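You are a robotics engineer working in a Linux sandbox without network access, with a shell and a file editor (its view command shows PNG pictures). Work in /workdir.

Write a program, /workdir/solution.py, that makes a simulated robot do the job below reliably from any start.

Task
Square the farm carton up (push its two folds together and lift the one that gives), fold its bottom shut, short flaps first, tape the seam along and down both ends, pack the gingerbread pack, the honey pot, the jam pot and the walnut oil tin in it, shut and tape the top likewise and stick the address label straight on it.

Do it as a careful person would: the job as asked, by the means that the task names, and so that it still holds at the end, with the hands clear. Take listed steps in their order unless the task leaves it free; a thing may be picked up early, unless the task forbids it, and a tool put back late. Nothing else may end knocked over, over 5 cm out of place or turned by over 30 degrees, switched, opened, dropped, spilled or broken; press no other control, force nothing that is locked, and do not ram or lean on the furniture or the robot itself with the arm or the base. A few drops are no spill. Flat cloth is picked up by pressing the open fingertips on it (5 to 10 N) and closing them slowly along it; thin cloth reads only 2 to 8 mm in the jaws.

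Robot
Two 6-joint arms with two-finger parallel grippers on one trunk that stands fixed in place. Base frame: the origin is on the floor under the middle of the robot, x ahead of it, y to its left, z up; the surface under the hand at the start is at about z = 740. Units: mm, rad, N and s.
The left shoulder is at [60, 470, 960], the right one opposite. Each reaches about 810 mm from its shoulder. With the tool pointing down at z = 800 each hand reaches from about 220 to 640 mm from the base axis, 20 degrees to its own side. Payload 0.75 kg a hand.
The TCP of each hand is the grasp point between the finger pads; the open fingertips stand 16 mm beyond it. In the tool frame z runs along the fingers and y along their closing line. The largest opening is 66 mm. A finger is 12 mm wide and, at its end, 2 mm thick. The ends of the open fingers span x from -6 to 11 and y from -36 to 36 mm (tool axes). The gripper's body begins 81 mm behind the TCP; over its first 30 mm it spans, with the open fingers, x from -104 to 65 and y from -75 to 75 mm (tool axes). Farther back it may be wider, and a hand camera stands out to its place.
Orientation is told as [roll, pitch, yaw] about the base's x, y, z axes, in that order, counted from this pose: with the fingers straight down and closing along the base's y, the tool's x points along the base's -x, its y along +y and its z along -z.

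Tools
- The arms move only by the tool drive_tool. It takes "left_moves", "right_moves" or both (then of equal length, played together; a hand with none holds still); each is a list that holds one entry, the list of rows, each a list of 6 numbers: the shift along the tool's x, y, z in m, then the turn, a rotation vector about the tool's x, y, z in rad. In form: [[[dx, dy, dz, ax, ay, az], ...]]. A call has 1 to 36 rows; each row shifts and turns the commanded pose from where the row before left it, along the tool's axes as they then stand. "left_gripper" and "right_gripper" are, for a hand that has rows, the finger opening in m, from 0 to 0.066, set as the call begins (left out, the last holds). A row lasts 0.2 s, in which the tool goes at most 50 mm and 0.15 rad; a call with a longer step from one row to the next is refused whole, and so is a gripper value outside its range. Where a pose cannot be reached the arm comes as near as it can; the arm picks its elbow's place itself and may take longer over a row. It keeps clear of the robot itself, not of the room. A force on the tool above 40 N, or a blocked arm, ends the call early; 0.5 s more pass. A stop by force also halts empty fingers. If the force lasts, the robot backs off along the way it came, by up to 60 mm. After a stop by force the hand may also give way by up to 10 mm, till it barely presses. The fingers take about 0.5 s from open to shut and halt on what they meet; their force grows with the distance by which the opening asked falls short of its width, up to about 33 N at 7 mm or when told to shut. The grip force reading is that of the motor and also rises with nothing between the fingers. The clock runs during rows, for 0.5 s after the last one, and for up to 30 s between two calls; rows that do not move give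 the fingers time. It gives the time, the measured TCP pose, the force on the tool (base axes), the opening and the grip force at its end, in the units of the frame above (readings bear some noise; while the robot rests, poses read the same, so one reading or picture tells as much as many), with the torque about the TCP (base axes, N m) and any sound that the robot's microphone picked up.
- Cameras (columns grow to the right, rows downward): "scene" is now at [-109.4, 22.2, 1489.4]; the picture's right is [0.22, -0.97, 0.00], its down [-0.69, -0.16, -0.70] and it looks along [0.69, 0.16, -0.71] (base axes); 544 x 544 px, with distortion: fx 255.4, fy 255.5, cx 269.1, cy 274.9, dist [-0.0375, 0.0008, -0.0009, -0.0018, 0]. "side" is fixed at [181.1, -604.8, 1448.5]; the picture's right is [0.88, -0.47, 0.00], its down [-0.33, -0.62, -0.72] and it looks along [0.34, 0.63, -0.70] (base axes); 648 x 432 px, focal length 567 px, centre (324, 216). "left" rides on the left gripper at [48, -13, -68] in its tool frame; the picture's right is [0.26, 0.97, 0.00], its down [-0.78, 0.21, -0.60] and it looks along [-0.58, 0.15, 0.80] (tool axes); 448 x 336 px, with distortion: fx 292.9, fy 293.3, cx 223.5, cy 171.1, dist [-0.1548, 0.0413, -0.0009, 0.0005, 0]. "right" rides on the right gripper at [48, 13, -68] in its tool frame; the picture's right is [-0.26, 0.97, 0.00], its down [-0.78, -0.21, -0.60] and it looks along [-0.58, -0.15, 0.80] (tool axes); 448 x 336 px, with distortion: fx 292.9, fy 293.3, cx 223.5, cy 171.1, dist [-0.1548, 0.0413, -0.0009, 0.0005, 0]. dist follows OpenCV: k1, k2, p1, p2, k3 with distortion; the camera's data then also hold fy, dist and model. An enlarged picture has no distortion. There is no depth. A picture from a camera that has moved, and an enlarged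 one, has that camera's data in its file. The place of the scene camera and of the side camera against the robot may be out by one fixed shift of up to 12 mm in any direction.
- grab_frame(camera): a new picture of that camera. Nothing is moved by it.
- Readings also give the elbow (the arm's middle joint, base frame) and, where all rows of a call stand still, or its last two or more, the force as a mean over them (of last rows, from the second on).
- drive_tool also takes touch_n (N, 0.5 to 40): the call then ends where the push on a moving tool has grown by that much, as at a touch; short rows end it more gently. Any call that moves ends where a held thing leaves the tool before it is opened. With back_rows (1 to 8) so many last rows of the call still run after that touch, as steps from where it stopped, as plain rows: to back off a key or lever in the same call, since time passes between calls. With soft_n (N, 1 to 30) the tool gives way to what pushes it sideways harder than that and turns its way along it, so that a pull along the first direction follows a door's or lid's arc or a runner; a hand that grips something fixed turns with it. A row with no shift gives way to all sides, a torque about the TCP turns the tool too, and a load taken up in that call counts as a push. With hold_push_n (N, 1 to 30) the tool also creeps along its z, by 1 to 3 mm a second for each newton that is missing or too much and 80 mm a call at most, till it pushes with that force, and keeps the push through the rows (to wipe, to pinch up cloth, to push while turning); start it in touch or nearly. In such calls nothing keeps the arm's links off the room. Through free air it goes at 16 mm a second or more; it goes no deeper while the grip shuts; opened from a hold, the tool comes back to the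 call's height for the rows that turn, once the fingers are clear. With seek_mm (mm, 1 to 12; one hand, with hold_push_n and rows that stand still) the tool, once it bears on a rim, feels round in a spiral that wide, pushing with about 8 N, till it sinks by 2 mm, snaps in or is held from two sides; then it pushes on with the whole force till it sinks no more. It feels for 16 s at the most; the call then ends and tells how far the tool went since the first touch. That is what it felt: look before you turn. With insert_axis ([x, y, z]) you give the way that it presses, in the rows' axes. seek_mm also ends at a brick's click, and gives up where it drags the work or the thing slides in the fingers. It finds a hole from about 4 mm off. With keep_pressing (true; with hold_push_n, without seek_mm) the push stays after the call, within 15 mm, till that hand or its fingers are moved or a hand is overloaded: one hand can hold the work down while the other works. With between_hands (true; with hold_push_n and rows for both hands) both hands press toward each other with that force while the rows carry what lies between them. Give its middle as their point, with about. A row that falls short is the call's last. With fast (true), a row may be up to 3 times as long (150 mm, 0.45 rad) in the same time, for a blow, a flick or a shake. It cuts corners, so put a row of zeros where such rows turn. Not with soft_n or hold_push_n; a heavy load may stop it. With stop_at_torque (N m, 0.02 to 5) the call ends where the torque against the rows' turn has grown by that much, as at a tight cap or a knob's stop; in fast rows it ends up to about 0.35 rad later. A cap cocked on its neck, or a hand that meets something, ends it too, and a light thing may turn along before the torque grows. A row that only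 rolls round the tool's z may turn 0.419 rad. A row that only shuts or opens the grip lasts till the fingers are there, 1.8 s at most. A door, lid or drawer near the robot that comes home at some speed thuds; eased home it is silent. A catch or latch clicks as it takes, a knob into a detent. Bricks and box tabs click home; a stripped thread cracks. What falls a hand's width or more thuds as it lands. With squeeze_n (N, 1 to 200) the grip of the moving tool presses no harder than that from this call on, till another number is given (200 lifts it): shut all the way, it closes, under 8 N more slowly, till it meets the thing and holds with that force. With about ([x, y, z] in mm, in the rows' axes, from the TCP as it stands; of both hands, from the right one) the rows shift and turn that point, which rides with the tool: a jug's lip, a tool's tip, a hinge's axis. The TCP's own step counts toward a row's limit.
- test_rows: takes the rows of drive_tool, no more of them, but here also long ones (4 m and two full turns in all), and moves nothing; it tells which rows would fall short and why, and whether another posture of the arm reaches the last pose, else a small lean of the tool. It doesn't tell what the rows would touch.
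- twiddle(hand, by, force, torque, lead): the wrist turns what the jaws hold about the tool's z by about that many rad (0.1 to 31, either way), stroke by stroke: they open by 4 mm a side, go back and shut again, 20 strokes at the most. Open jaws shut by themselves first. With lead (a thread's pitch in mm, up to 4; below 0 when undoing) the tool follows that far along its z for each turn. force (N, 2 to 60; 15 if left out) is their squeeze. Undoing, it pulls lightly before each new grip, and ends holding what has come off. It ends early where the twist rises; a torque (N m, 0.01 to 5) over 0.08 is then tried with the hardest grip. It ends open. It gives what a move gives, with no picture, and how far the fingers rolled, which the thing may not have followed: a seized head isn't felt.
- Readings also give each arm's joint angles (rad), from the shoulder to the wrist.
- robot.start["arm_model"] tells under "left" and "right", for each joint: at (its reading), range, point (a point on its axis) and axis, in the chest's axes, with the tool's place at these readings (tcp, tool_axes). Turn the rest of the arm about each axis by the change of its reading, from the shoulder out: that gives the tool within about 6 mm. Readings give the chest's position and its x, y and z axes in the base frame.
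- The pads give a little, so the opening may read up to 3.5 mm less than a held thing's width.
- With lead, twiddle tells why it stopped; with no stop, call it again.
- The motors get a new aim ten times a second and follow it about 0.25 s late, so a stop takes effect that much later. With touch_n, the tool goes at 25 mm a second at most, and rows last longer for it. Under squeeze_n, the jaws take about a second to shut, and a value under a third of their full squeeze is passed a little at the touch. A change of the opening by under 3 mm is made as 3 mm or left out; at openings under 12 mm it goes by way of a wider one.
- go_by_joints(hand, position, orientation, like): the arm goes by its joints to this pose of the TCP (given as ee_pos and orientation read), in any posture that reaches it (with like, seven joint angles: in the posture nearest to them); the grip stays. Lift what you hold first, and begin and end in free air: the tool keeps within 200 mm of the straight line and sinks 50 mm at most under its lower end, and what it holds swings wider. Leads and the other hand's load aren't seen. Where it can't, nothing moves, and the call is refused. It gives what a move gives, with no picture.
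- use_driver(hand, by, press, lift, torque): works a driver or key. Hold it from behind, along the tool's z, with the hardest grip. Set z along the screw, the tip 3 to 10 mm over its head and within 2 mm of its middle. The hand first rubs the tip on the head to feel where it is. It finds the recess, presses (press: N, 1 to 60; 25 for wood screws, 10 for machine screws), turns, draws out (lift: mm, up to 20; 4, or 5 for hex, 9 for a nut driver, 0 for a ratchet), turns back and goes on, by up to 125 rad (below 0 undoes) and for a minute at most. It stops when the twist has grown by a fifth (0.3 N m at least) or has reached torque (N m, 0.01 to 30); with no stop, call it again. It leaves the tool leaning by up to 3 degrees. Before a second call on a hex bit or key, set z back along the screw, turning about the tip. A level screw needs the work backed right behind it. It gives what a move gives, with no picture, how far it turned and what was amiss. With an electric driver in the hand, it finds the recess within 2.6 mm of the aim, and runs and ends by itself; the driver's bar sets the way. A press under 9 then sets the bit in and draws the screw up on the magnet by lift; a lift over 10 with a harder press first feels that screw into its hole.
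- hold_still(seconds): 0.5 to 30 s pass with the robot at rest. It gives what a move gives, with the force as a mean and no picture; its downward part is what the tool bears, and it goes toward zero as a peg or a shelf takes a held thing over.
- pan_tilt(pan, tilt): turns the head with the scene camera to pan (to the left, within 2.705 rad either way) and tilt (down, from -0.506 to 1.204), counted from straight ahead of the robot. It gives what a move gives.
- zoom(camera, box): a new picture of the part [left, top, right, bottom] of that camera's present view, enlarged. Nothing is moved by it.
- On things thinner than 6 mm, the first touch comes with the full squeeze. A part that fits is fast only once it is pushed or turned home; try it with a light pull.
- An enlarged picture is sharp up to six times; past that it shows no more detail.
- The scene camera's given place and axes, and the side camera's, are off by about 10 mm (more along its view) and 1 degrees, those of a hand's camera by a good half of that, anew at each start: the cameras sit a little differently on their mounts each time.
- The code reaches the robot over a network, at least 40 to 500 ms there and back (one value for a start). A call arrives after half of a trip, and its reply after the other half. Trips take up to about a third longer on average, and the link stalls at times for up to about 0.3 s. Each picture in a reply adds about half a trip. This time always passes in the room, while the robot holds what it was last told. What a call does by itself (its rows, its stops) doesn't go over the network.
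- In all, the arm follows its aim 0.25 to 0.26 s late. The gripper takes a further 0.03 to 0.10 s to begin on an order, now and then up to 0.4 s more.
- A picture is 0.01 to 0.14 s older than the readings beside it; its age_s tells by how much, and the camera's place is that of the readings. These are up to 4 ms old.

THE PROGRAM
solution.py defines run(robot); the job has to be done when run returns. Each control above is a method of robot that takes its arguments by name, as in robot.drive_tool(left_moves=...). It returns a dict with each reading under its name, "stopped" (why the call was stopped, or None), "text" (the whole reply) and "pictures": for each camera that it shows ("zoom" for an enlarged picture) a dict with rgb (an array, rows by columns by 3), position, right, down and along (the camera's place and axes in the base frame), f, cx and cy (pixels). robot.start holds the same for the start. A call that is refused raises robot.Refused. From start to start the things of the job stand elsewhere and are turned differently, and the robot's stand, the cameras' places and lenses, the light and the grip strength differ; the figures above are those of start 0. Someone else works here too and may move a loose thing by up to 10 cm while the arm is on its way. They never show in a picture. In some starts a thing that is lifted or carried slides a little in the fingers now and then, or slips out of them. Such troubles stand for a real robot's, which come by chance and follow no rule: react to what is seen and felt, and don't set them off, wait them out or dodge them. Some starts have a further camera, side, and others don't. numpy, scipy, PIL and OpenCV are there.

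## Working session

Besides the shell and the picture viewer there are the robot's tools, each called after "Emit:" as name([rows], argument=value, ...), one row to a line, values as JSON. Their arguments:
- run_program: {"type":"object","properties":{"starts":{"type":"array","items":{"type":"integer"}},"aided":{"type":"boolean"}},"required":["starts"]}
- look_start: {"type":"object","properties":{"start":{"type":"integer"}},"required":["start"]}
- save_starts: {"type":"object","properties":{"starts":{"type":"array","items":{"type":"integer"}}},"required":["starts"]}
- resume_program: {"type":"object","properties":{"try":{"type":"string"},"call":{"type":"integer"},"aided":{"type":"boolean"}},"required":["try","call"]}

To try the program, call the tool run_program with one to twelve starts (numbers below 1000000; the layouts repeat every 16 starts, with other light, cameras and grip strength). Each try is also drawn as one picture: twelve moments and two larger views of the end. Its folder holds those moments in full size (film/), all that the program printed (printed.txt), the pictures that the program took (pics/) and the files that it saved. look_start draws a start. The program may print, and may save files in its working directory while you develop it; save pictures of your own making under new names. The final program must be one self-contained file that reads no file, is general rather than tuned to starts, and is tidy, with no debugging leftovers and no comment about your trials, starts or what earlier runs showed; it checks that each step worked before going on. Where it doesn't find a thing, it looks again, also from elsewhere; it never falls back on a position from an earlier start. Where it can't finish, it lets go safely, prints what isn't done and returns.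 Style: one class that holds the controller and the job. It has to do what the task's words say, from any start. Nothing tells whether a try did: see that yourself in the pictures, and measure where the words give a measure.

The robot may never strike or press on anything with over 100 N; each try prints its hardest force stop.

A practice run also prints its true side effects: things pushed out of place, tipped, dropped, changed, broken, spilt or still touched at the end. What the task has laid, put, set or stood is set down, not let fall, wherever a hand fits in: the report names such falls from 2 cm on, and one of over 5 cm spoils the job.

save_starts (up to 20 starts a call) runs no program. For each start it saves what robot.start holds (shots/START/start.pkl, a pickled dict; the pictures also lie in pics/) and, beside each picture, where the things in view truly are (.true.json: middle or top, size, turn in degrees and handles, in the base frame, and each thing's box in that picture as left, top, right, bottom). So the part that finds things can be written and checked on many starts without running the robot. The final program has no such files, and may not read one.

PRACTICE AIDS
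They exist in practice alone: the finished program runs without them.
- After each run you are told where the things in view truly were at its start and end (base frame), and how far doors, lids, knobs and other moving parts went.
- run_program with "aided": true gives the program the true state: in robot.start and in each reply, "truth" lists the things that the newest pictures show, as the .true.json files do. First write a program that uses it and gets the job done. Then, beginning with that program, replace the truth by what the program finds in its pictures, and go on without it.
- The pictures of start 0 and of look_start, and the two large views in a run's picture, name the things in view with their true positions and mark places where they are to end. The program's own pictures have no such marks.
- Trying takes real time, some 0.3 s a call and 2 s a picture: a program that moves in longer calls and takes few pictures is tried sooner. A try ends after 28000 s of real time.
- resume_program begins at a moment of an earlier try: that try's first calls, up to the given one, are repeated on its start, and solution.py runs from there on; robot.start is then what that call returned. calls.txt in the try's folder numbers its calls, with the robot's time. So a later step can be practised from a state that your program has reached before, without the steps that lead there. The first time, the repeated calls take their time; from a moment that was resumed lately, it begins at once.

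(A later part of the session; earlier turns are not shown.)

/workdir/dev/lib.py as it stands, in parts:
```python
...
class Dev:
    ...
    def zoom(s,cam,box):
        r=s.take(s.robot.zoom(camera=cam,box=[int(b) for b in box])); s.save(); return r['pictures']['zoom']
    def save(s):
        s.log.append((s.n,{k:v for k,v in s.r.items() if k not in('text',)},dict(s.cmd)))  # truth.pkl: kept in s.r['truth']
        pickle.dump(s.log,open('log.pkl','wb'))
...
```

Emit:
run_program(starts=[144,145,146,147,148,149,150,151,152,153])

```text
start 144: the program ran to its end; ended at 1069 s after 535 calls; force stops 0; side effects: none; picture: runs/173_start144/film.png
truly, at the start (base frame, mm): farm carton middle [375.0, 26.0, 742.0], turned -11.0 degrees; gingerbread pack middle [371.0, 338.0, 761.0], turned 119.0 degrees; farm carton inside top [365.0, -22.0, 823.0], turned -11.0 degrees; honey pot middle [317.0, -243.0, 769.0], turned 121.0 degrees; jam pot middle [632.0, -264.0, 769.0], turned -9.0 degrees; walnut oil tin middle [270.0, 254.0, 774.0], turned -99.0 degrees; address label middle [544.0, 269.0, 815.0], turned -104.0 degrees; farm carton left bottom flap middle [327.0, -58.0, 748.0], turned to 0.0 degrees (shut 90.0, open 0.0); farm carton front bottom flap middle [356.0, -68.0, 742.0], turned to 0.0 degrees (shut 90.0, open 0.0); farm carton left top flap middle [364.0, 123.0, 748.0], turned to 0.0 degrees (shut 90.0, open 0.0); farm carton left wall middle [346.0, 32.0, 748.0], turned to 2.0 degrees (shut 90.0, open 0.0); farm carton front top flap middle [394.0, 121.0, 742.0], turned to 0.0 degrees (shut 90.0, open 0.0); farm carton back bottom flap middle [513.0, -100.0, 751.0], turned to 0.0 degrees (shut 90.0, open 0.0); farm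 carton back wall middle [532.0, -5.0, 751.0], turned to 178.0 degrees (shut 90.0, open 0.0); farm carton back top flap middle [551.0, 89.0, 751.0], turned to 0.0 degrees (shut 90.0, open 0.0); label feeder middle [576.0, 261.0, 777.0], turned -104.0 degrees
truly, at the end (base frame, mm): farm carton middle [341.0, -91.0, 797.0], turned 172.0 degrees; gingerbread pack middle [408.0, -17.0, 768.0], turned 82.0 degrees; farm carton inside top [353.0, -10.0, 748.0], turned 172.0 degrees; honey pot middle [352.0, 20.0, 772.0], turned 113.0 degrees; jam pot middle [345.0, -41.0, 772.0], turned -93.0 degrees; walnut oil tin middle [289.0, 0.0, 782.0], turned 171.0 degrees; address label middle [359.0, 30.0, 855.0], turned -99.0 degrees; red tape gun middle [467.0, -437.0, 769.0], turned 0.0 degrees
truly, parts that move: farm carton left bottom flap turns from 90 (shut) to 0 (open) degrees: 0 at the start, -0.3 to 115.8 on the way, 89.7 at the end; farm carton front bottom flap turns from 90 (shut) to 0 (open) degrees: 0 at the start, -9.2 to 90.3 on the way, 90 at the end; farm carton left top flap turns from 90 (shut) to 0 (open) degrees: 0 at the start, 0 to 112 on the way, 90 at the end; farm carton left wall turns from 90 (shut) to 0 (open) degrees: 2 at the start, 2 to 131.6 on the way, 88.5 at the end; farm carton front top flap turns from 90 (shut) to 0 (open) degrees: 0 at the start, -99 to 90.3 on the way, 90 at the end; farm carton back bottom flap turns from 90 (shut) to 0 (open) degrees: 0 at the start, -10.9 to 90.3 on the way, 90 at the end; farm carton back wall turns from 90 (shut) to 0 (open) degrees: 178 at the start, 48.4 to 178 on the way, 91.5 at the end; farm carton back top flap turns from 90 (shut) to 0 (open) degrees: 0 at the start, -96.7 to 90.3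 on the way, 90.3 at the end
The carton is packed, taped and labelled.

start 145: the program ran to its end; ended at 963 s after 517 calls; force stops 0; side effects: none; picture: runs/173_start145/film.png
truly, at the start (base frame, mm): farm carton middle [450.0, -90.0, 742.0], turned -90.0 degrees; gingerbread pack middle [327.0, 157.0, 761.0], turned 119.0 degrees; farm carton inside top [400.0, -90.0, 823.0], turned -90.0 degrees; honey pot middle [379.0, -433.0, 769.0], turned -105.0 degrees; jam pot middle [498.0, -404.0, 769.0], turned 65.0 degrees; walnut oil tin middle [377.0, 294.0, 774.0], turned -36.0 degrees; address label middle [548.0, 150.0, 815.0], turned -90.0 degrees; farm carton left bottom flap middle [358.0, -60.0, 748.0], turned to 0.0 degrees (shut 90.0, open 0.0); farm carton left wall middle [450.0, -60.0, 748.0], turned to 2.0 degrees (shut 90.0, open 0.0); farm carton front bottom flap middle [354.0, -90.0, 742.0], turned to 0.0 degrees (shut 90.0, open 0.0); farm carton back bottom flap middle [354.0, -250.0, 751.0], turned to 0.0 degrees (shut 90.0, open 0.0); farm carton left top flap middle [542.0, -60.0, 748.0], turned to 0.0 degrees (shut 90.0, open 0.0); farm carton right bottom flap middle [358.0, -280.0, 745.0], turned to -0.0 degrees (shut 90.0, open 0.0); label feeder middle [581.0, 150.0, 777.0], turned -90.0 degrees; farm carton back wall middle [450.0, -250.0, 751.0], turned to 178.0 degrees (shut 90.0, open 0.0); farm carton front top flap middle [546.0, -90.0, 742.0], turned to 0.0 degrees (shut 90.0, open 0.0)
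truly, at the end (base frame, mm): farm carton middle [347.0, -87.0, 797.0], turned 171.0 degrees; gingerbread pack middle [412.0, -9.0, 768.0], turned -100.0 degrees; farm carton inside top [360.0, -6.0, 748.0], turned 171.0 degrees; honey pot middle [356.0, 24.0, 774.0], turned -96.0 degrees; jam pot middle [348.0, -38.0, 774.0], turned 72.0 degrees; walnut oil tin middle [293.0, 4.0, 782.0], turned -9.0 degrees; address label middle [359.0, 31.0, 855.0], turned -99.0 degrees; red tape gun middle [474.0, -559.0, 769.0], turned 6.0 degrees
truly, parts that move: farm carton left bottom flap turns from 90 (shut) to 0 (open) degrees: 0 at the start, -0.4 to 113.1 on the way, 89.7 at the end; farm carton left wall turns from 90 (shut) to 0 (open) degrees: 2 at the start, 2 to 127.9 on the way, 87.9 at the end; farm carton front bottom flap turns from 90 (shut) to 0 (open) degrees: 0 at the start, -7.6 to 90.3 on the way, 90 at the end; farm carton back bottom flap turns from 90 (shut) to 0 (open) degrees: 0 at the start, -15.5 to 90.3 on the way, 90 at the end; farm carton left top flap turns from 90 (shut) to 0 (open) degrees: 0 at the start, -1 to 111 on the way, 90 at the end; farm carton right bottom flap turns from 90 (shut) to 0 (open) degrees: -0 at the start, -1 to 115.9 on the way, 89.7 at the end; farm carton back wall turns from 90 (shut) to 0 (open) degrees: 178 at the start, 52.1 to 178 on the way, 92.1 at the end; farm carton front top flap turns from 90 (shut) to 0 (open) degrees: 0 at the start, -97.4 to 90.3 on the way, 90 at the end
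The carton is packed, taped and labelled.

start 146: the program ran to its end; ended at 1085 s after 539 calls; force stops 0; side effects: none; picture: runs/173_start146/film.png
truly, at the start (base frame, mm): farm carton middle [449.0, 17.0, 742.0], turned -93.0 degrees; gingerbread pack middle [274.0, 56.0, 761.0], turned 98.0 degrees; farm carton inside top [400.0, 20.0, 823.0], turned -93.0 degrees; honey pot middle [323.0, -289.0, 769.0], turned -107.0 degrees; jam pot middle [443.0, -315.0, 769.0], turned -101.0 degrees; walnut oil tin middle [444.0, 340.0, 774.0], turned 4.0 degrees; address label middle [554.0, 194.0, 815.0], turned -92.0 degrees; farm carton back bottom flap middle [345.0, -137.0, 751.0], turned to 0.0 degrees (shut 90.0, open 0.0); farm carton back wall middle [441.0, -142.0, 751.0], turned to 178.0 degrees (shut 90.0, open 0.0); farm carton front bottom flap middle [353.0, 22.0, 742.0], turned to 0.0 degrees (shut 90.0, open 0.0); farm carton left bottom flap middle [358.0, 52.0, 748.0], turned to 0.0 degrees (shut 90.0, open 0.0); farm carton left wall middle [451.0, 48.0, 748.0], turned to 2.0 degrees (shut 90.0, open 0.0); farm carton back top flap middle [537.0, -147.0, 751.0], turned to 0.0 degrees (shut 90.0, open 0.0); farm carton front top flap middle [545.0, 13.0, 742.0], turned to 0.0 degrees (shut 90.0, open 0.0); farm carton left top flap middle [543.0, 43.0, 748.0], turned to 0.0 degrees (shut 90.0, open 0.0); label feeder middle [587.0, 193.0, 777.0], turned -92.0 degrees
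truly, at the end (base frame, mm): farm carton middle [352.0, -87.0, 797.0], turned 172.0 degrees; gingerbread pack middle [418.0, -15.0, 768.0], turned 82.0 degrees; farm carton inside top [363.0, -6.0, 748.0], turned 172.0 degrees; honey pot middle [361.0, 25.0, 772.0], turned -99.0 degrees; jam pot middle [354.0, -35.0, 772.0], turned -94.0 degrees; walnut oil tin middle [299.0, 3.0, 782.0], turned -7.0 degrees; address label middle [366.0, 30.0, 855.0], turned -99.0 degrees; red tape gun middle [503.0, -453.0, 769.0], turned 1.0 degrees
truly, parts that move: farm carton back bottom flap turns from 90 (shut) to 0 (open) degrees: 0 at the start, -9.9 to 90.3 on the way, 90 at the end; farm carton back wall turns from 90 (shut) to 0 (open) degrees: 178 at the start, 47.7 to 178 on the way, 90.7 at the end; farm carton front bottom flap turns from 90 (shut) to 0 (open) degrees: 0 at the start, -9 to 90.3 on the way, 90 at the end; farm carton left bottom flap turns from 90 (shut) to 0 (open) degrees: 0 at the start, 0 to 115.8 on the way, 89.7 at the end; farm carton left wall turns from 90 (shut) to 0 (open) degrees: 2 at the start, 2 to 132.3 on the way, 89.3 at the end; farm carton back top flap turns from 90 (shut) to 0 (open) degrees: 0 at the start, -98.7 to 90.3 on the way, 90.3 at the end; farm carton front top flap turns from 90 (shut) to 0 (open) degrees: 0 at the start, -99.1 to 90.3 on the way, 90 at the end; farm carton left top flap turns from 90 (shut) to 0 (open) degrees: 0 at the start, 0 to 113.5 on the way, 90 at the end
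The carton is packed, taped and labelled.

start 147: the program ran to its end; ended at 1096 s after 564 calls; force stops 0; side effects: none; picture: runs/173_start147/film.png
truly, at the start (base frame, mm): farm carton middle [443.0, -72.0, 742.0], turned -173.0 degrees; gingerbread pack middle [309.0, 289.0, 761.0], turned -1.0 degrees; farm carton inside top [437.0, -22.0, 823.0], turned -173.0 degrees; honey pot middle [239.0, -318.0, 769.0], turned 131.0 degrees; jam pot middle [433.0, -260.0, 769.0], turned -171.0 degrees; walnut oil tin middle [292.0, 142.0, 774.0], turned -47.0 degrees; address label middle [483.0, 212.0, 815.0], turned -63.0 degrees; label feeder middle [512.0, 227.0, 777.0], turned -63.0 degrees; farm carton front bottom flap middle [431.0, 24.0, 742.0], turned to 0.0 degrees (shut 90.0, open 0.0); farm carton left bottom flap middle [462.0, 24.0, 748.0], turned to 0.0 degrees (shut 90.0, open 0.0); farm carton back wall middle [285.0, -92.0, 751.0], turned to 178.0 degrees (shut 90.0, open 0.0); farm carton back bottom flap middle [273.0, 4.0, 751.0], turned to 0.0 degrees (shut 90.0, open 0.0); farm carton back top flap middle [297.0, -187.0, 751.0], turned to 0.0 degrees (shut 90.0, open 0.0); farm carton right bottom flap middle [243.0, -4.0, 745.0], turned to -0.0 degrees (shut 90.0, open 0.0); farm carton left wall middle [473.0, -68.0, 748.0], turned to 2.0 degrees (shut 90.0, open 0.0); farm carton front top flap middle [456.0, -167.0, 742.0], turned to 0.0 degrees (shut 90.0, open 0.0)
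truly, at the end (base frame, mm): farm carton middle [349.0, -84.0, 797.0], turned 171.0 degrees; gingerbread pack middle [419.0, -13.0, 768.0], turned -99.0 degrees; farm carton inside top [363.0, -4.0, 748.0], turned 171.0 degrees; honey pot middle [362.0, 23.0, 772.0], turned 167.0 degrees; jam pot middle [354.0, -36.0, 772.0], turned -165.0 degrees; walnut oil tin middle [299.0, 7.0, 782.0], turned -9.0 degrees; address label middle [367.0, 36.0, 855.0], turned -100.0 degrees; red tape gun middle [358.0, -502.0, 769.0], turned -4.0 degrees
truly, parts that move: farm carton front bottom flap turns from 90 (shut) to 0 (open) degrees: 0 at the start, -9.6 to 90.3 on the way, 90 at the end; farm carton left bottom flap turns from 90 (shut) to 0 (open) degrees: 0 at the start, 0 to 115 on the way, 89.7 at the end; farm carton back wall turns from 90 (shut) to 0 (open) degrees: 178 at the start, 47.7 to 178 on the way, 91.2 at the end; farm carton back bottom flap turns from 90 (shut) to 0 (open) degrees: 0 at the start, -11 to 90.3 on the way, 90 at the end; farm carton back top flap turns from 90 (shut) to 0 (open) degrees: 0 at the start, -98.1 to 90.3 on the way, 90.3 at the end; farm carton right bottom flap turns from 90 (shut) to 0 (open) degrees: -0 at the start, -0 to 117 on the way, 89.7 at the end; farm carton left wall turns from 90 (shut) to 0 (open) degrees: 2 at the start, 2 to 132.3 on the way, 88.8 at the end; farm carton front top flap turns from 90 (shut) to 0 (open) degrees: 0 at the start, -98.6 to 90.3 on the way, 90 at the end
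The carton is packed, taped and labelled.

start 148: the program ran to its end; ended at 953 s after 511 calls; force stops 0; side effects: none; picture: runs/173_start148/film.png
truly, at the start (base frame, mm): farm carton middle [353.0, 99.0, 742.0], turned -107.0 degrees; gingerbread pack middle [310.0, 414.0, 761.0], turned 126.0 degrees; farm carton inside top [306.0, 114.0, 823.0], turned -107.0 degrees; honey pot middle [361.0, -263.0, 769.0], turned 77.0 degrees; jam pot middle [251.0, -282.0, 769.0], turned -79.0 degrees; walnut oil tin middle [342.0, 295.0, 774.0], turned 13.0 degrees; address label middle [539.0, 184.0, 815.0], turned -72.0 degrees; farm carton back wall middle [305.0, -53.0, 751.0], turned to 178.0 degrees (shut 90.0, open 0.0); farm carton back bottom flap middle [213.0, -24.0, 751.0], turned to 0.0 degrees (shut 90.0, open 0.0); farm carton back top flap middle [397.0, -82.0, 751.0], turned to 0.0 degrees (shut 90.0, open 0.0); farm carton left bottom flap middle [274.0, 156.0, 748.0], turned to 0.0 degrees (shut 90.0, open 0.0); farm carton front bottom flap middle [261.0, 128.0, 742.0], turned to 0.0 degrees (shut 90.0, open 0.0); farm carton left wall middle [362.0, 128.0, 748.0], turned to 2.0 degrees (shut 90.0, open 0.0); farm carton front top flap middle [445.0, 70.0, 742.0], turned to 0.0 degrees (shut 90.0, open 0.0); farm carton left top flap middle [450.0, 100.0, 748.0], turned to 0.0 degrees (shut 90.0, open 0.0); label feeder middle [570.0, 195.0, 777.0], turned -72.0 degrees
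truly, at the end (base frame, mm): farm carton middle [342.0, -87.0, 797.0], turned 171.0 degrees; gingerbread pack middle [411.0, -16.0, 768.0], turned 81.0 degrees; farm carton inside top [355.0, -6.0, 748.0], turned 171.0 degrees; honey pot middle [355.0, 21.0, 772.0], turned 69.0 degrees; jam pot middle [347.0, -38.0, 772.0], turned -73.0 degrees; walnut oil tin middle [294.0, 3.0, 782.0], turned -8.0 degrees; address label middle [359.0, 32.0, 855.0], turned -100.0 degrees; red tape gun middle [414.0, -445.0, 769.0], turned 3.0 degrees
truly, parts that move: farm carton back wall turns from 90 (shut) to 0 (open) degrees: 178 at the start, 46.6 to 178 on the way, 90.9 at the end; farm carton back bottom flap turns from 90 (shut) to 0 (open) degrees: 0 at the start, -9.5 to 90.3 on the way, 90 at the end; farm carton back top flap turns from 90 (shut) to 0 (open) degrees: 0 at the start, -99.2 to 90.3 on the way, 90.3 at the end; farm carton left bottom flap turns from 90 (shut) to 0 (open) degrees: 0 at the start, 0 to 115.5 on the way, 89.7 at the end; farm carton front bottom flap turns from 90 (shut) to 0 (open) degrees: 0 at the start, -8.8 to 90.3 on the way, 90 at the end; farm carton left wall turns from 90 (shut) to 0 (open) degrees: 2 at the start, 2 to 133.4 on the way, 89.1 at the end; farm carton front top flap turns from 90 (shut) to 0 (open) degrees: 0 at the start, -99.3 to 90.3 on the way, 90 at the end; farm carton left top flap turns from 90 (shut) to 0 (open) degrees: 0 at the start, 0 to 113.1 on the way, 90 at the end
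The carton is packed, taped and labelled.

start 149: the program ran to its end; ended at 1082 s after 508 calls; force stops 0; side effects: none; picture: runs/173_start149/film.png
truly, at the start (base frame, mm): farm carton middle [435.0, -48.0, 742.0], turned -94.0 degrees; gingerbread pack middle [317.0, 349.0, 761.0], turned 128.0 degrees; farm carton inside top [385.0, -45.0, 823.0], turned -94.0 degrees; honey pot middle [341.0, -358.0, 769.0], turned 92.0 degrees; jam pot middle [490.0, -348.0, 769.0], turned -120.0 degrees; walnut oil tin middle [268.0, 179.0, 774.0], turned 74.0 degrees; address label middle [469.0, 261.0, 815.0], turned -82.0 degrees; farm carton left bottom flap middle [344.0, -12.0, 748.0], turned to 0.0 degrees (shut 90.0, open 0.0); farm carton front bottom flap middle [338.0, -42.0, 742.0], turned to 0.0 degrees (shut 90.0, open 0.0); farm carton left wall middle [436.0, -18.0, 748.0], turned to 2.0 degrees (shut 90.0, open 0.0); farm carton back bottom flap middle [328.0, -201.0, 751.0], turned to 0.0 degrees (shut 90.0, open 0.0); farm carton right bottom flap middle [330.0, -232.0, 745.0], turned to -0.0 degrees (shut 90.0, open 0.0); farm carton back wall middle [424.0, -208.0, 751.0], turned to 178.0 degrees (shut 90.0, open 0.0); label feeder middle [502.0, 265.0, 777.0], turned -82.0 degrees; farm carton right wall middle [422.0, -238.0, 745.0], turned to 2.0 degrees (shut 90.0, open 0.0); farm carton left top flap middle [529.0, -24.0, 748.0], turned to 0.0 degrees (shut 90.0, open 0.0)
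truly, at the end (base frame, mm): farm carton middle [344.0, -85.0, 797.0], turned 171.0 degrees; gingerbread pack middle [413.0, -14.0, 768.0], turned 81.0 degrees; farm carton inside top [356.0, -4.0, 748.0], turned 171.0 degrees; honey pot middle [354.0, 24.0, 772.0], turned 98.0 degrees; jam pot middle [347.0, -35.0, 772.0], turned -113.0 degrees; walnut oil tin middle [293.0, 5.0, 782.0], turned -9.0 degrees; address label middle [363.0, 33.0, 855.0], turned -99.0 degrees; red tape gun middle [406.0, -519.0, 769.0], turned 10.0 degrees
truly, parts that move: farm carton left bottom flap turns from 90 (shut) to 0 (open) degrees: 0 at the start, 0 to 114.8 on the way, 89.7 at the end; farm carton front bottom flap turns from 90 (shut) to 0 (open) degrees: 0 at the start, -9.4 to 90.3 on the way, 90 at the end; farm carton left wall turns from 90 (shut) to 0 (open) degrees: 2 at the start, 2 to 133.6 on the way, 89 at the end; farm carton back bottom flap turns from 90 (shut) to 0 (open) degrees: 0 at the start, -10.2 to 90.3 on the way, 90 at the end; farm carton right bottom flap turns from 90 (shut) to 0 (open) degrees: -0 at the start, -0.8 to 117.4 on the way, 89.7 at the end; farm carton back wall turns from 90 (shut) to 0 (open) degrees: 178 at the start, 46.4 to 178 on the way, 91 at the end; farm carton right wall turns from 90 (shut) to 0 (open) degrees: 2 at the start, 2 to 133.6 on the way, 89 at the end; farm carton left top flap turns from 90 (shut) to 0 (open) degrees: 0 at the start, 0 to 113.1 on the way, 90 at the end
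The carton is packed, taped and labelled.

start 150: the program ran to its end; ended at 893 s after 504 calls; force stops 0; side effects: none; picture: runs/173_start150/film.png
truly, at the start (base frame, mm): farm carton middle [339.0, 80.0, 742.0], turned -99.0 degrees; gingerbread pack middle [251.0, 327.0, 761.0], turned -13.0 degrees; farm carton inside top [290.0, 88.0, 823.0], turned -99.0 degrees; honey pot middle [218.0, -236.0, 769.0], turned 55.0 degrees; jam pot middle [384.0, -225.0, 769.0], turned -70.0 degrees; walnut oil tin middle [313.0, 449.0, 774.0], turned -149.0 degrees; address label middle [383.0, 306.0, 815.0], turned -75.0 degrees; farm carton back wall middle [314.0, -78.0, 751.0], turned to 178.0 degrees (shut 90.0, open 0.0); farm carton left wall middle [344.0, 110.0, 748.0], turned to 2.0 degrees (shut 90.0, open 0.0); farm carton back top flap middle [409.0, -93.0, 751.0], turned to 0.0 degrees (shut 90.0, open 0.0); farm carton front top flap middle [434.0, 65.0, 742.0], turned to 0.0 degrees (shut 90.0, open 0.0); farm carton left top flap middle [435.0, 95.0, 748.0], turned to 0.0 degrees (shut 90.0, open 0.0); farm carton back bottom flap middle [219.0, -62.0, 751.0], turned to 0.0 degrees (shut 90.0, open 0.0); farm carton front bottom flap middle [244.0, 95.0, 742.0], turned to 0.0 degrees (shut 90.0, open 0.0); farm carton left bottom flap middle [252.0, 125.0, 748.0], turned to 0.0 degrees (shut 90.0, open 0.0); label feeder middle [415.0, 315.0, 777.0], turned -75.0 degrees
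truly, at the end (base frame, mm): farm carton middle [345.0, -88.0, 797.0], turned 171.0 degrees; gingerbread pack middle [411.0, -17.0, 768.0], turned 81.0 degrees; farm carton inside top [358.0, -7.0, 748.0], turned 171.0 degrees; honey pot middle [355.0, 24.0, 772.0], turned 65.0 degrees; jam pot middle [347.0, -38.0, 772.0], turned -78.0 degrees; walnut oil tin middle [289.0, 3.0, 782.0], turned 170.0 degrees; address label middle [363.0, 25.0, 855.0], turned -101.0 degrees; red tape gun middle [400.0, -382.0, 769.0], turned 9.0 degrees; label feeder middle [416.0, 314.0, 777.0], turned -75.0 degrees
truly, parts that move: farm carton back wall turns from 90 (shut) to 0 (open) degrees: 178 at the start, 45.9 to 178 on the way, 92.2 at the end; farm carton left wall turns from 90 (shut) to 0 (open) degrees: 2 at the start, 2 to 134.1 on the way, 87.8 at the end; farm carton back top flap turns from 90 (shut) to 0 (open) degrees: 0 at the start, -98.5 to 90.3 on the way, 90.3 at the end; farm carton front top flap turns from 90 (shut) to 0 (open) degrees: 0 at the start, -100.3 to 90.3 on the way, 90 at the end; farm carton left top flap turns from 90 (shut) to 0 (open) degrees: 0 at the start, 0 to 112.6 on the way, 90 at the end; farm carton back bottom flap turns from 90 (shut) to 0 (open) degrees: 0 at the start, -12.4 to 90.3 on the way, 90 at the end; farm carton front bottom flap turns from 90 (shut) to 0 (open) degrees: 0 at the start, -9 to 90.3 on the way, 90 at the end; farm carton left bottom flap turns from 90 (shut) to 0 (open) degrees: 0 at the start, -0.3 to 116.6 on the way, 89.7 at the end
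The carton is packed, taped and labelled.

start 151: the program ran to its end; ended at 974 s after 513 calls; force stops 0; side effects: none; picture: runs/173_start151/film.png
truly, at the start (base frame, mm): farm carton middle [355.0, 1.0, 742.0], turned -98.0 degrees; gingerbread pack middle [386.0, 346.0, 761.0], turned -158.0 degrees; farm carton inside top [306.0, 7.0, 823.0], turned -98.0 degrees; honey pot middle [367.0, -349.0, 769.0], turned 76.0 degrees; jam pot middle [553.0, -354.0, 769.0], turned -130.0 degrees; walnut oil tin middle [630.0, 96.0, 774.0], turned 21.0 degrees; address label middle [470.0, 186.0, 815.0], turned -92.0 degrees; farm carton back wall middle [333.0, -158.0, 751.0], turned to 178.0 degrees (shut 90.0, open 0.0); farm carton back bottom flap middle [238.0, -145.0, 751.0], turned to 0.0 degrees (shut 90.0, open 0.0); farm carton back top flap middle [429.0, -171.0, 751.0], turned to 0.0 degrees (shut 90.0, open 0.0); farm carton left wall middle [359.0, 30.0, 748.0], turned to 2.0 degrees (shut 90.0, open 0.0); farm carton front bottom flap middle [260.0, 14.0, 742.0], turned to 0.0 degrees (shut 90.0, open 0.0); farm carton front top flap middle [450.0, -13.0, 742.0], turned to 0.0 degrees (shut 90.0, open 0.0); farm carton left bottom flap middle [268.0, 43.0, 748.0], turned to 0.0 degrees (shut 90.0, open 0.0); farm carton left top flap middle [451.0, 18.0, 748.0], turned to 0.0 degrees (shut 90.0, open 0.0); crown board middle [525.0, 940.0, 752.0], turned -90.0 degrees
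truly, at the end (base frame, mm): farm carton middle [375.0, -88.0, 797.0], turned 178.0 degrees; gingerbread pack middle [436.0, -3.0, 768.0], turned -90.0 degrees; farm carton inside top [378.0, -6.0, 748.0], turned 178.0 degrees; honey pot middle [374.0, 22.0, 772.0], turned 92.0 degrees; jam pot middle [375.0, -37.0, 772.0], turned -117.0 degrees; walnut oil tin middle [315.0, -3.0, 782.0], turned -1.0 degrees; address label middle [378.0, 33.0, 855.0], turned -93.0 degrees; red tape gun middle [428.0, -562.0, 769.0], turned 8.0 degrees
truly, parts that move: farm carton back wall turns from 90 (shut) to 0 (open) degrees: 178 at the start, 45.9 to 178 on the way, 91.8 at the end; farm carton back bottom flap turns from 90 (shut) to 0 (open) degrees: 0 at the start, -11.2 to 90.3 on the way, 90 at the end; farm carton back top flap turns from 90 (shut) to 0 (open) degrees: 0 at the start, -98.6 to 90.3 on the way, 90.3 at the end; farm carton left wall turns from 90 (shut) to 0 (open) degrees: 2 at the start, 2 to 134.1 on the way, 88.2 at the end; farm carton front bottom flap turns from 90 (shut) to 0 (open) degrees: 0 at the start, -9.6 to 90.3 on the way, 90 at the end; farm carton front top flap turns from 90 (shut) to 0 (open) degrees: 0 at the start, -98.9 to 90.3 on the way, 90 at the end; farm carton left bottom flap turns from 90 (shut) to 0 (open) degrees: 0 at the start, 0 to 115.4 on the way, 89.7 at the end; farm carton left top flap turns from 90 (shut) to 0 (open) degrees: 0 at the start, 0 to 111.4 on the way, 90 at the end
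The carton is packed, taped and labelled.

start 152: the program ran to its end; ended at 1001 s after 531 calls; force stops 0; side effects: none; picture: runs/173_start152/film.png
truly, at the start (base frame, mm): farm carton middle [450.0, -40.0, 742.0], turned -90.0 degrees; gingerbread pack middle [372.0, 336.0, 761.0], turned 129.0 degrees; farm carton inside top [400.0, -40.0, 823.0], turned -90.0 degrees; honey pot middle [328.0, -372.0, 769.0], turned -177.0 degrees; jam pot middle [514.0, -386.0, 769.0], turned -32.0 degrees; walnut oil tin middle [431.0, 117.0, 774.0], turned 152.0 degrees; address label middle [548.0, 200.0, 815.0], turned -90.0 degrees; farm carton back bottom flap middle [354.0, -200.0, 751.0], turned to 0.0 degrees (shut 90.0, open 0.0); farm carton right bottom flap middle [358.0, -230.0, 745.0], turned to -0.0 degrees (shut 90.0, open 0.0); farm carton front bottom flap middle [354.0, -40.0, 742.0], turned to 0.0 degrees (shut 90.0, open 0.0); farm carton back wall middle [450.0, -200.0, 751.0], turned to 178.0 degrees (shut 90.0, open 0.0); farm carton left bottom flap middle [358.0, -10.0, 748.0], turned to 0.0 degrees (shut 90.0, open 0.0); farm carton right wall middle [450.0, -230.0, 745.0], turned to 2.0 degrees (shut 90.0, open 0.0); farm carton left wall middle [450.0, -10.0, 748.0], turned to 2.0 degrees (shut 90.0, open 0.0); farm carton back top flap middle [546.0, -200.0, 751.0], turned to 0.0 degrees (shut 90.0, open 0.0); farm carton left top flap middle [542.0, -10.0, 748.0], turned to 0.0 degrees (shut 90.0, open 0.0)
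truly, at the end (base frame, mm): farm carton middle [346.0, -89.0, 797.0], turned 170.0 degrees; gingerbread pack middle [411.0, -18.0, 768.0], turned 81.0 degrees; farm carton inside top [359.0, -9.0, 748.0], turned 170.0 degrees; honey pot middle [356.0, 22.0, 772.0], turned -170.0 degrees; jam pot middle [348.0, -39.0, 774.0], turned -24.0 degrees; walnut oil tin middle [290.0, 2.0, 782.0], turned 170.0 degrees; address label middle [360.0, 26.0, 855.0], turned -100.0 degrees; red tape gun middle [480.0, -514.0, 769.0], turned 2.0 degrees
truly, parts that move: farm carton back bottom flap turns from 90 (shut) to 0 (open) degrees: 0 at the start, -16.1 to 90.3 on the way, 90 at the end; farm carton right bottom flap turns from 90 (shut) to 0 (open) degrees: -0 at the start, -0.7 to 116.4 on the way, 89.7 at the end; farm carton front bottom flap turns from 90 (shut) to 0 (open) degrees: 0 at the start, -7.6 to 90.3 on the way, 90 at the end; farm carton back wall turns from 90 (shut) to 0 (open) degrees: 178 at the start, 47.6 to 178 on the way, 92.1 at the end; farm carton left bottom flap turns from 90 (shut) to 0 (open) degrees: 0 at the start, -0.3 to 115 on the way, 89.7 at the end; farm carton right wall turns from 90 (shut) to 0 (open) degrees: 2 at the start, 2 to 132.4 on the way, 87.9 at the end; farm carton left wall turns from 90 (shut) to 0 (open) degrees: 2 at the start, 2 to 132.4 on the way, 87.9 at the end; farm carton back top flap turns from 90 (shut) to 0 (open) degrees: 0 at the start, -98.7 to 90.3 on the way, 90.3 at the end
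The carton is packed, taped and labelled.

start 153: the program ran to its end; ended at 963 s after 524 calls; force stops 0; side effects: none; picture: runs/173_start153/film.png
truly, at the start (base frame, mm): farm carton middle [438.0, 39.0, 742.0], turned -104.0 degrees; gingerbread pack middle [307.0, 352.0, 761.0], turned -106.0 degrees; farm carton inside top [390.0, 50.0, 823.0], turned -104.0 degrees; honey pot middle [291.0, -316.0, 769.0], turned -117.0 degrees; jam pot middle [568.0, -313.0, 769.0], turned -39.0 degrees; walnut oil tin middle [287.0, 227.0, 774.0], turned 71.0 degrees; address label middle [447.0, 257.0, 815.0], turned -76.0 degrees; farm carton back bottom flap middle [307.0, -94.0, 751.0], turned to 0.0 degrees (shut 90.0, open 0.0); farm carton back wall middle [400.0, -117.0, 751.0], turned to 178.0 degrees (shut 90.0, open 0.0); farm carton back top flap middle [494.0, -140.0, 751.0], turned to 0.0 degrees (shut 90.0, open 0.0); farm carton front bottom flap middle [345.0, 62.0, 742.0], turned to 0.0 degrees (shut 90.0, open 0.0); farm carton left bottom flap middle [356.0, 90.0, 748.0], turned to 0.0 degrees (shut 90.0, open 0.0); farm carton left wall middle [446.0, 68.0, 748.0], turned to 2.0 degrees (shut 90.0, open 0.0); label feeder middle [479.0, 265.0, 777.0], turned -76.0 degrees; farm carton front top flap middle [532.0, 16.0, 742.0], turned to 0.0 degrees (shut 90.0, open 0.0); farm carton left top flap middle [535.0, 46.0, 748.0], turned to 0.0 degrees (shut 90.0, open 0.0)
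truly, at the end (base frame, mm): farm carton middle [351.0, -88.0, 797.0], turned 171.0 degrees; gingerbread pack middle [420.0, -14.0, 768.0], turned -99.0 degrees; farm carton inside top [364.0, -8.0, 748.0], turned 171.0 degrees; honey pot middle [362.0, 20.0, 772.0], turned -113.0 degrees; jam pot middle [355.0, -36.0, 772.0], turned -14.0 degrees; walnut oil tin middle [298.0, 3.0, 782.0], turned -9.0 degrees; address label middle [369.0, 30.0, 855.0], turned -99.0 degrees; red tape gun middle [469.0, -491.0, 769.0], turned -14.0 degrees; label feeder middle [479.0, 265.0, 777.0], turned -76.0 degrees
truly, parts that move: farm carton back bottom flap turns from 90 (shut) to 0 (open) degrees: 0 at the start, -10.1 to 90.3 on the way, 90 at the end; farm carton back wall turns from 90 (shut) to 0 (open) degrees: 178 at the start, 46.6 to 178 on the way, 91.5 at the end; farm carton back top flap turns from 90 (shut) to 0 (open) degrees: 0 at the start, -98.3 to 90.3 on the way, 90.3 at the end; farm carton front bottom flap turns from 90 (shut) to 0 (open) degrees: 0 at the start, -9.1 to 90.3 on the way, 90 at the end; farm carton left bottom flap turns from 90 (shut) to 0 (open) degrees: 0 at the start, 0 to 115.1 on the way, 89.7 at the end; farm carton left wall turns from 90 (shut) to 0 (open) degrees: 2 at the start, 2 to 133.4 on the way, 88.5 at the end; farm carton front top flap turns from 90 (shut) to 0 (open) degrees: 0 at the start, -97.1 to 90.3 on the way, 89.8 at the end; farm carton left top flap turns from 90 (shut) to 0 (open) degrees: 0 at the start, 0 to 110.5 on the way, 90 at the end
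The carton is packed, taped and labelled.
```

```bash
cd /workdir; cmp solution.py tmp/final_173.py && cmp solution.py runs/173_start144/solution.py && echo same; cat tmp/ends.py; ls runs/173_start144/film; for r in runs/173_start*; do echo $r $(cat $r/printed.txt | tr '\n' ' ') $(ls $r/pics/*.png | wc -l); done; python3 tmp/ends.py 173 2
```

```text
same
import glob,sys
from PIL import Image,ImageDraw
R=sorted(glob.glob(f'/workdir/runs/{sys.argv[1]}_*')); c=5; w=300
W=Image.new('RGB',(c*w,-(-len(R)//c)*w))
for k,r in enumerate(R):
    f=sorted(glob.glob(r+'/pics/*zoom.png'),key=lambda f:int(f.split('/')[-1].split('_')[0]))[-int(sys.argv[2]) if len(sys.argv)>2 else -1]
    a=Image.open(f).convert('RGB'); a=a.crop((70,70,474,474)).resize((w,w),Image.LANCZOS); ImageDraw.Draw(a).text((4,4),r.split('start')[1],fill=(255,255,0)); W.paste(a,(k%c*w,k//c*w))
W.save('/workdir/tmp/m.png')
00_0s.png
01_32s.png
02_72s.png
03_122s.png
04_173s.png
05_239s.png
06_344s.png
07_479s.png
08_632s.png
09_785s.png
10_921s.png
11_1069s.png
runs/173_start144 The carton is packed, taped and labelled. 105
runs/173_start145 The carton is packed, taped and labelled. 105
runs/173_start146 The carton is packed, taped and labelled. 112
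runs/173_start147 The carton is packed, taped and labelled. 114
runs/173_start148 The carton is packed, taped and labelled. 104
runs/173_start149 The carton is packed, taped and labelled. 103
runs/173_start150 The carton is packed, taped and labelled. 105
runs/173_start151 The carton is packed, taped and labelled. 105
runs/173_start152 The carton is packed, taped and labelled. 109
runs/173_start153 The carton is packed, taped and labelled. 107
```

View /workdir/tmp/m.png

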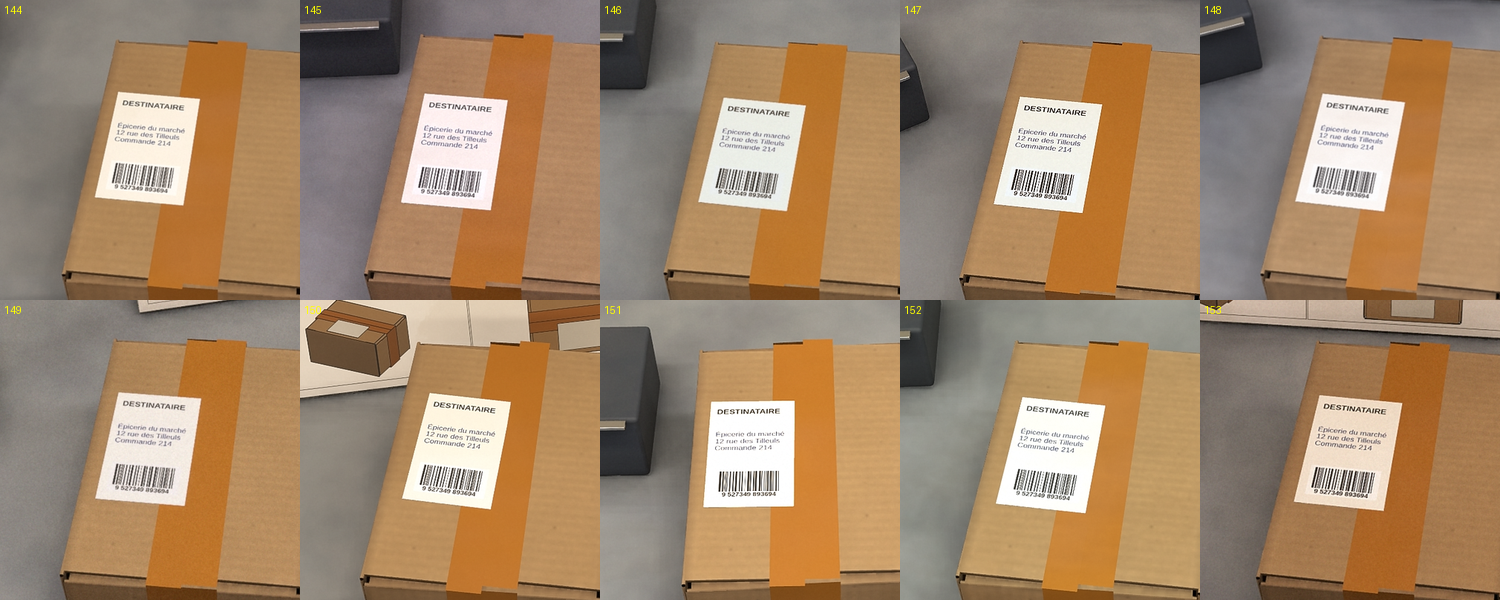

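View /workdir/runs/173_start144/film.png

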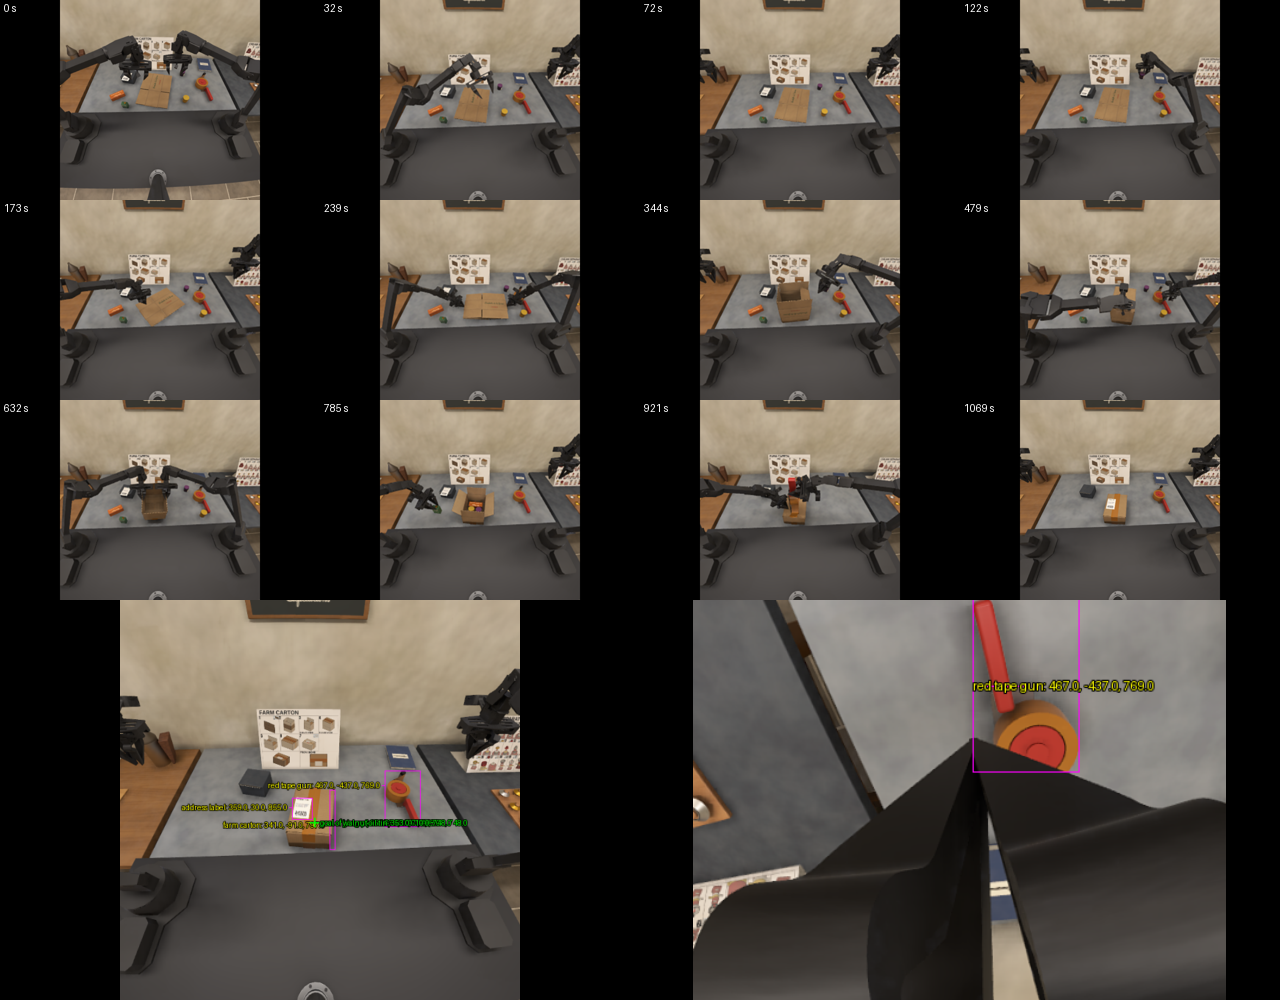

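```bash
cd /workdir; grep -n "def tape_lies" -A26 solution.py; grep -n "def seal" -A40 solution.py; sed -n 300,304p runs/173_start147/calls.txt; for r in runs/173_start*; do echo $r $(awk '{print $4}' $r/calls.txt | sort | uniq -c | tr '\n' ' '); done; ls runs/173_start147
```

```text
1775:    def tape_lies(self):
1776-        """Whether tape is seen all along the seam and down the near wall; it is more strongly coloured than card."""
1777-        top = self.upper_face()
1778-        picture = self.look(top[:3, 3], 170)
1779-
1780-        def strength(x0, x1, z0, z1, y):
1781-            points = apply(top, lattice(x0, x1, y - 12, y + 12, z0, z1, 4))
1782-            return np.median(sample(tint(picture)[..., 1], project(picture, points)))
1783-
1784-        stretches = [(x, x + 32, 0, 0) for x in range(-96, 96, 32)] + [(-LONG - 2, -LONG - 2, -30, -12)]
1785-        return all(strength(*stretch, 0) > 0.12 + min(strength(*stretch, y) for y in (-52, 52))
1786-                   for stretch in stretches)
1787-
1788-    def tape(self, top):
1789-        """Tapes the upper face, which the left hand keeps shut. Tells whether the tape was laid in one piece."""
1790-        self.take_gun()
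1791-        rise = 932 - top[2, 3]
1792-        self.roll(top, (160, 40 + 0.6 * rise, 45, 0, -260), (150, 25 + 0.3 * rise, 70, 0, -140), step=25)
1793-        self.start_tape(top)
1794-        return self.end_tape(top)
1795-
1796-    def seal(self, shut):
1797-        """Shuts the upper face by `shut` and tapes it; again, if the tape isn't all there or doesn't hold."""
1798-        spot = TAPE_SPOT if self.carton.posture == "bottom up" else BOX_SPOT
1799-        for _ in range(5):
1800-            whole = False
1801-            try:
1796:    def seal(self, shut):
1797-        """Shuts the upper face by `shut` and tapes it; again, if the tape isn't all there or doesn't hold."""
1798-        spot = TAPE_SPOT if self.carton.posture == "bottom up" else BOX_SPOT
1799-        for _ in range(5):
1800-            whole = False
1801-            try:
1802-                shut()
1803-                self.see_carton(flaps=SHUT)
1804-                if not self.stands_at(spot, 2):
1805-                    raise Stopped("the carton has been pushed away")
1806-                whole = self.tape(self.upper_face())
1807-                self.put_gun_back()
1808-                self.move(left=[shift(z=40) @ self.aim["left"], shift(y=200, z=100) @ self.aim["left"]])
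1809-                self.park("left")
1810-            except Stopped:
1811-                self.back_off()
1812-            self.see_carton(*(self.carton._replace(flaps=flaps) for flaps in SPRUNG), flaps=SHUT)
1813-            if whole and self.carton.flaps == SHUT and self.tape_lies():
1814-                return
1815-            self.slide_carton(spot)
1816-            loose = self.carton.posture == "upright" and self.carton.flaps[0] < 25
1817-            shut = self.shut_top if loose else self.shut_long_flaps_again
1818-        raise Failed("the tape doesn't hold")
1819-
1820-    # ---------------------------------------------------------------- turning over and packing
1821-
1822-    def tip_over(self):
1823-        """Takes the carton between the fingertips of both hands and lays it on its far end.
1824-
1825-        It hangs a little short of the quarter turn, so that the flaps land first and it is laid down over them.
1826-        """
1827-        def tips(middle, side, roll, gap=0.0):
1828-            return middle @ turn("y", roll - 20) @ shift(y=side * (WIDE + 4 + gap)) @ turn("x", -side * 52) @ TIP
1829-
1830-        first, last = self.carton.pose @ shift(-28, 0, 135), TURN_SPOT @ shift(0, 0, 144)
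1831-        for hand, side in SIDE.items():
1832-            self.swing(hand, shift(z=130) @ tips(first, side, 15, 70), (0.7, 0.3, 2.1, 1.45, 0.6, -0.5))
1833-        self.both(lambda s: tips(first, s, 0, 25), grip={"left": 0, "right": 0}, step=22)
1834-        self.both(lambda s: tips(first, s, 0), step=6)
1835-        way = [(shift(-back, 0, lift) @ blend(first, last, min(1, roll / 60)), roll) for back, lift, roll in
1836-               ((0, 0, 0), (0, 0, 0), (0, 30, 3), (10, 65, 20), (25, 78, 40), (45, 75, 60), (55, 55, 75),
300 551.6 s drive_tool
301 551.9 s zoom
302 554.3 s drive_tool
303 557.9 s drive_tool
304 559.4 s drive_tool
runs/173_start144 334 drive_tool 99 go_by_joints 1 grab_frame 1 pan_tilt 100 zoom
runs/173_start145 318 drive_tool 97 go_by_joints 1 grab_frame 1 pan_tilt 100 zoom
runs/173_start146 331 drive_tool 99 go_by_joints 1 grab_frame 1 pan_tilt 107 zoom
runs/173_start147 350 drive_tool 103 go_by_joints 1 grab_frame 1 pan_tilt 109 zoom
runs/173_start148 315 drive_tool 95 go_by_joints 1 grab_frame 1 pan_tilt 99 zoom
runs/173_start149 313 drive_tool 95 go_by_joints 1 grab_frame 1 pan_tilt 98 zoom
runs/173_start150 305 drive_tool 97 go_by_joints 1 grab_frame 1 pan_tilt 100 zoom
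runs/173_start151 316 drive_tool 95 go_by_joints 1 grab_frame 1 pan_tilt 100 zoom
runs/173_start152 328 drive_tool 97 go_by_joints 1 grab_frame 1 pan_tilt 104 zoom
runs/173_start153 323 drive_tool 97 go_by_joints 1 grab_frame 1 pan_tilt 102 zoom
calls.txt
film
film.png
pics
printed.txt
solution.py
```

```bash
cd /workdir; python3 - <<'E'
import glob,json
from PIL import Image,ImageDraw
for s in (144,146,147,152):
    r=f'runs/173_start{s}'
    fs=sorted(glob.glob(r+'/pics/*.png'),key=lambda f:int(f.split('/')[-1].split('_')[0]))
    print(s,[f.split('/')[-1][:-4].replace('_zoom','') for f in fs][-75:])
print(open(glob.glob('runs/173_start144/pics/*zoom.json')[0]).read()[:500])
E
```

```text
144 ['066', '067', '068', '070', '071', '072', '073', '075', '076', '080', '093', '094', '095', '099', '111', '112', '117', '138', '143', '163', '164', '168', '206', '224', '238', '251', '273', '279', '295', '296', '299', '306', '309', '315', '330', '338', '346', '352', '355', '356', '357', '368', '385', '394', '395', '398', '411', '412', '415', '427', '428', '432', '444', '445', '448', '461', '476', '486', '487', '490', '497', '500', '505', '519', '527', '534', '541', '544', '545', '546', '547', '555', '570', '591', '592']
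146 ['076', '077', '081', '094', '095', '096', '100', '113', '114', '115', '118', '130', '131', '136', '156', '157', '158', '161', '173', '174', '175', '179', '216', '234', '248', '261', '283', '289', '305', '306', '309', '315', '319', '324', '339', '346', '354', '361', '364', '365', '366', '376', '394', '402', '403', '406', '419', '420', '423', '436', '437', '440', '453', '454', '457', '469', '484', '495', '496', '499', '505', '508', '515', '527', '532', '540', '546', '549', '550', '551', '552', '560', '575', '597', '598']
147 ['080', '093', '094', '095', '099', '112', '113', '114', '117', '130', '131', '132', '133', '137', '149', '150', '155', '175', '179', '198', '199', '204', '239', '257', '270', '284', '306', '311', '327', '328', '331', '338', '341', '347', '363', '371', '378', '385', '388', '389', '390', '401', '418', '426', '427', '430', '443', '444', '447', '460', '461', '464', '477', '478', '481', '493', '508', '519', '520', '523', '529', '532', '537', '551', '558', '565', '572', '575', '576', '577', '578', '586', '601', '622', '623']
152 ['069', '070', '071', '072', '074', '077', '090', '091', '092', '096', '109', '110', '111', '112', '116', '128', '129', '134', '154', '155', '160', '195', '213', '227', '241', '263', '269', '285', '286', '289', '296', '299', '305', '320', '330', '337', '344', '351', '354', '355', '356', '367', '384', '392', '393', '397', '409', '410', '413', '426', '427', '430', '443', '444', '447', '460', '475', '485', '486', '489', '496', '499', '504', '518', '522', '529', '535', '538', '539', '540', '541', '550', '564', '586', '587']
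{"position": [-114.8, -4.7, 1478.8], "right": [-0.0507, -0.9987, 0.0], "down": [-0.7821, 0.0397, -0.6219], "along": [0.6211, -0.0315, -0.7831], "f": 1817.1, "cx": -348.3, "cy": 91.0, "age_s": 0.029}
```

```bash
cd /workdir; python3 - <<'E'
import glob
from PIL import Image,ImageDraw
w=300; R=sorted(glob.glob('runs/173_start*')); W=Image.new('RGB',(6*w,5*w))
for k,r in enumerate(R):
    fs={int(f.split('/')[-1].split('_')[0]):f for f in glob.glob(r+'/pics/*zoom.png')}; N=sorted(fs)
    T=[n for n in N if n>280 and n+1 in fs and n+2 in fs and n-1 not in fs]
    b,t=T[0],T[-1]; e=min(n for n in N if n>b+3)
    print(r[-3:],T,e,N[-1])
    for j,n in enumerate((b+1,e,t+1)):
        a=Image.open(fs[n]).convert('RGB')
        if j==1: a=a.crop((100,20,444,364))
        a=a.resize((w,w),Image.LANCZOS); ImageDraw.Draw(a).text((4,4),f"{r[-3:]} {('bottom','on end','top')[j]}",fill=(255,255,0)); W.paste(a,((k%2*3+j)*w,k//2*w))
W.save('tmp/m.png')
E
```

```text
144 [355, 544] 368 592
145 [336] 349 572
146 [364, 549] 376 598
147 [388, 575] 401 623
148 [327, 517] 339 565
149 [332, 518] 344 567
150 [314, 509] 327 557
151 [325, 519] 337 568
152 [354, 538] 367 587
153 [335, 531] 348 580
```

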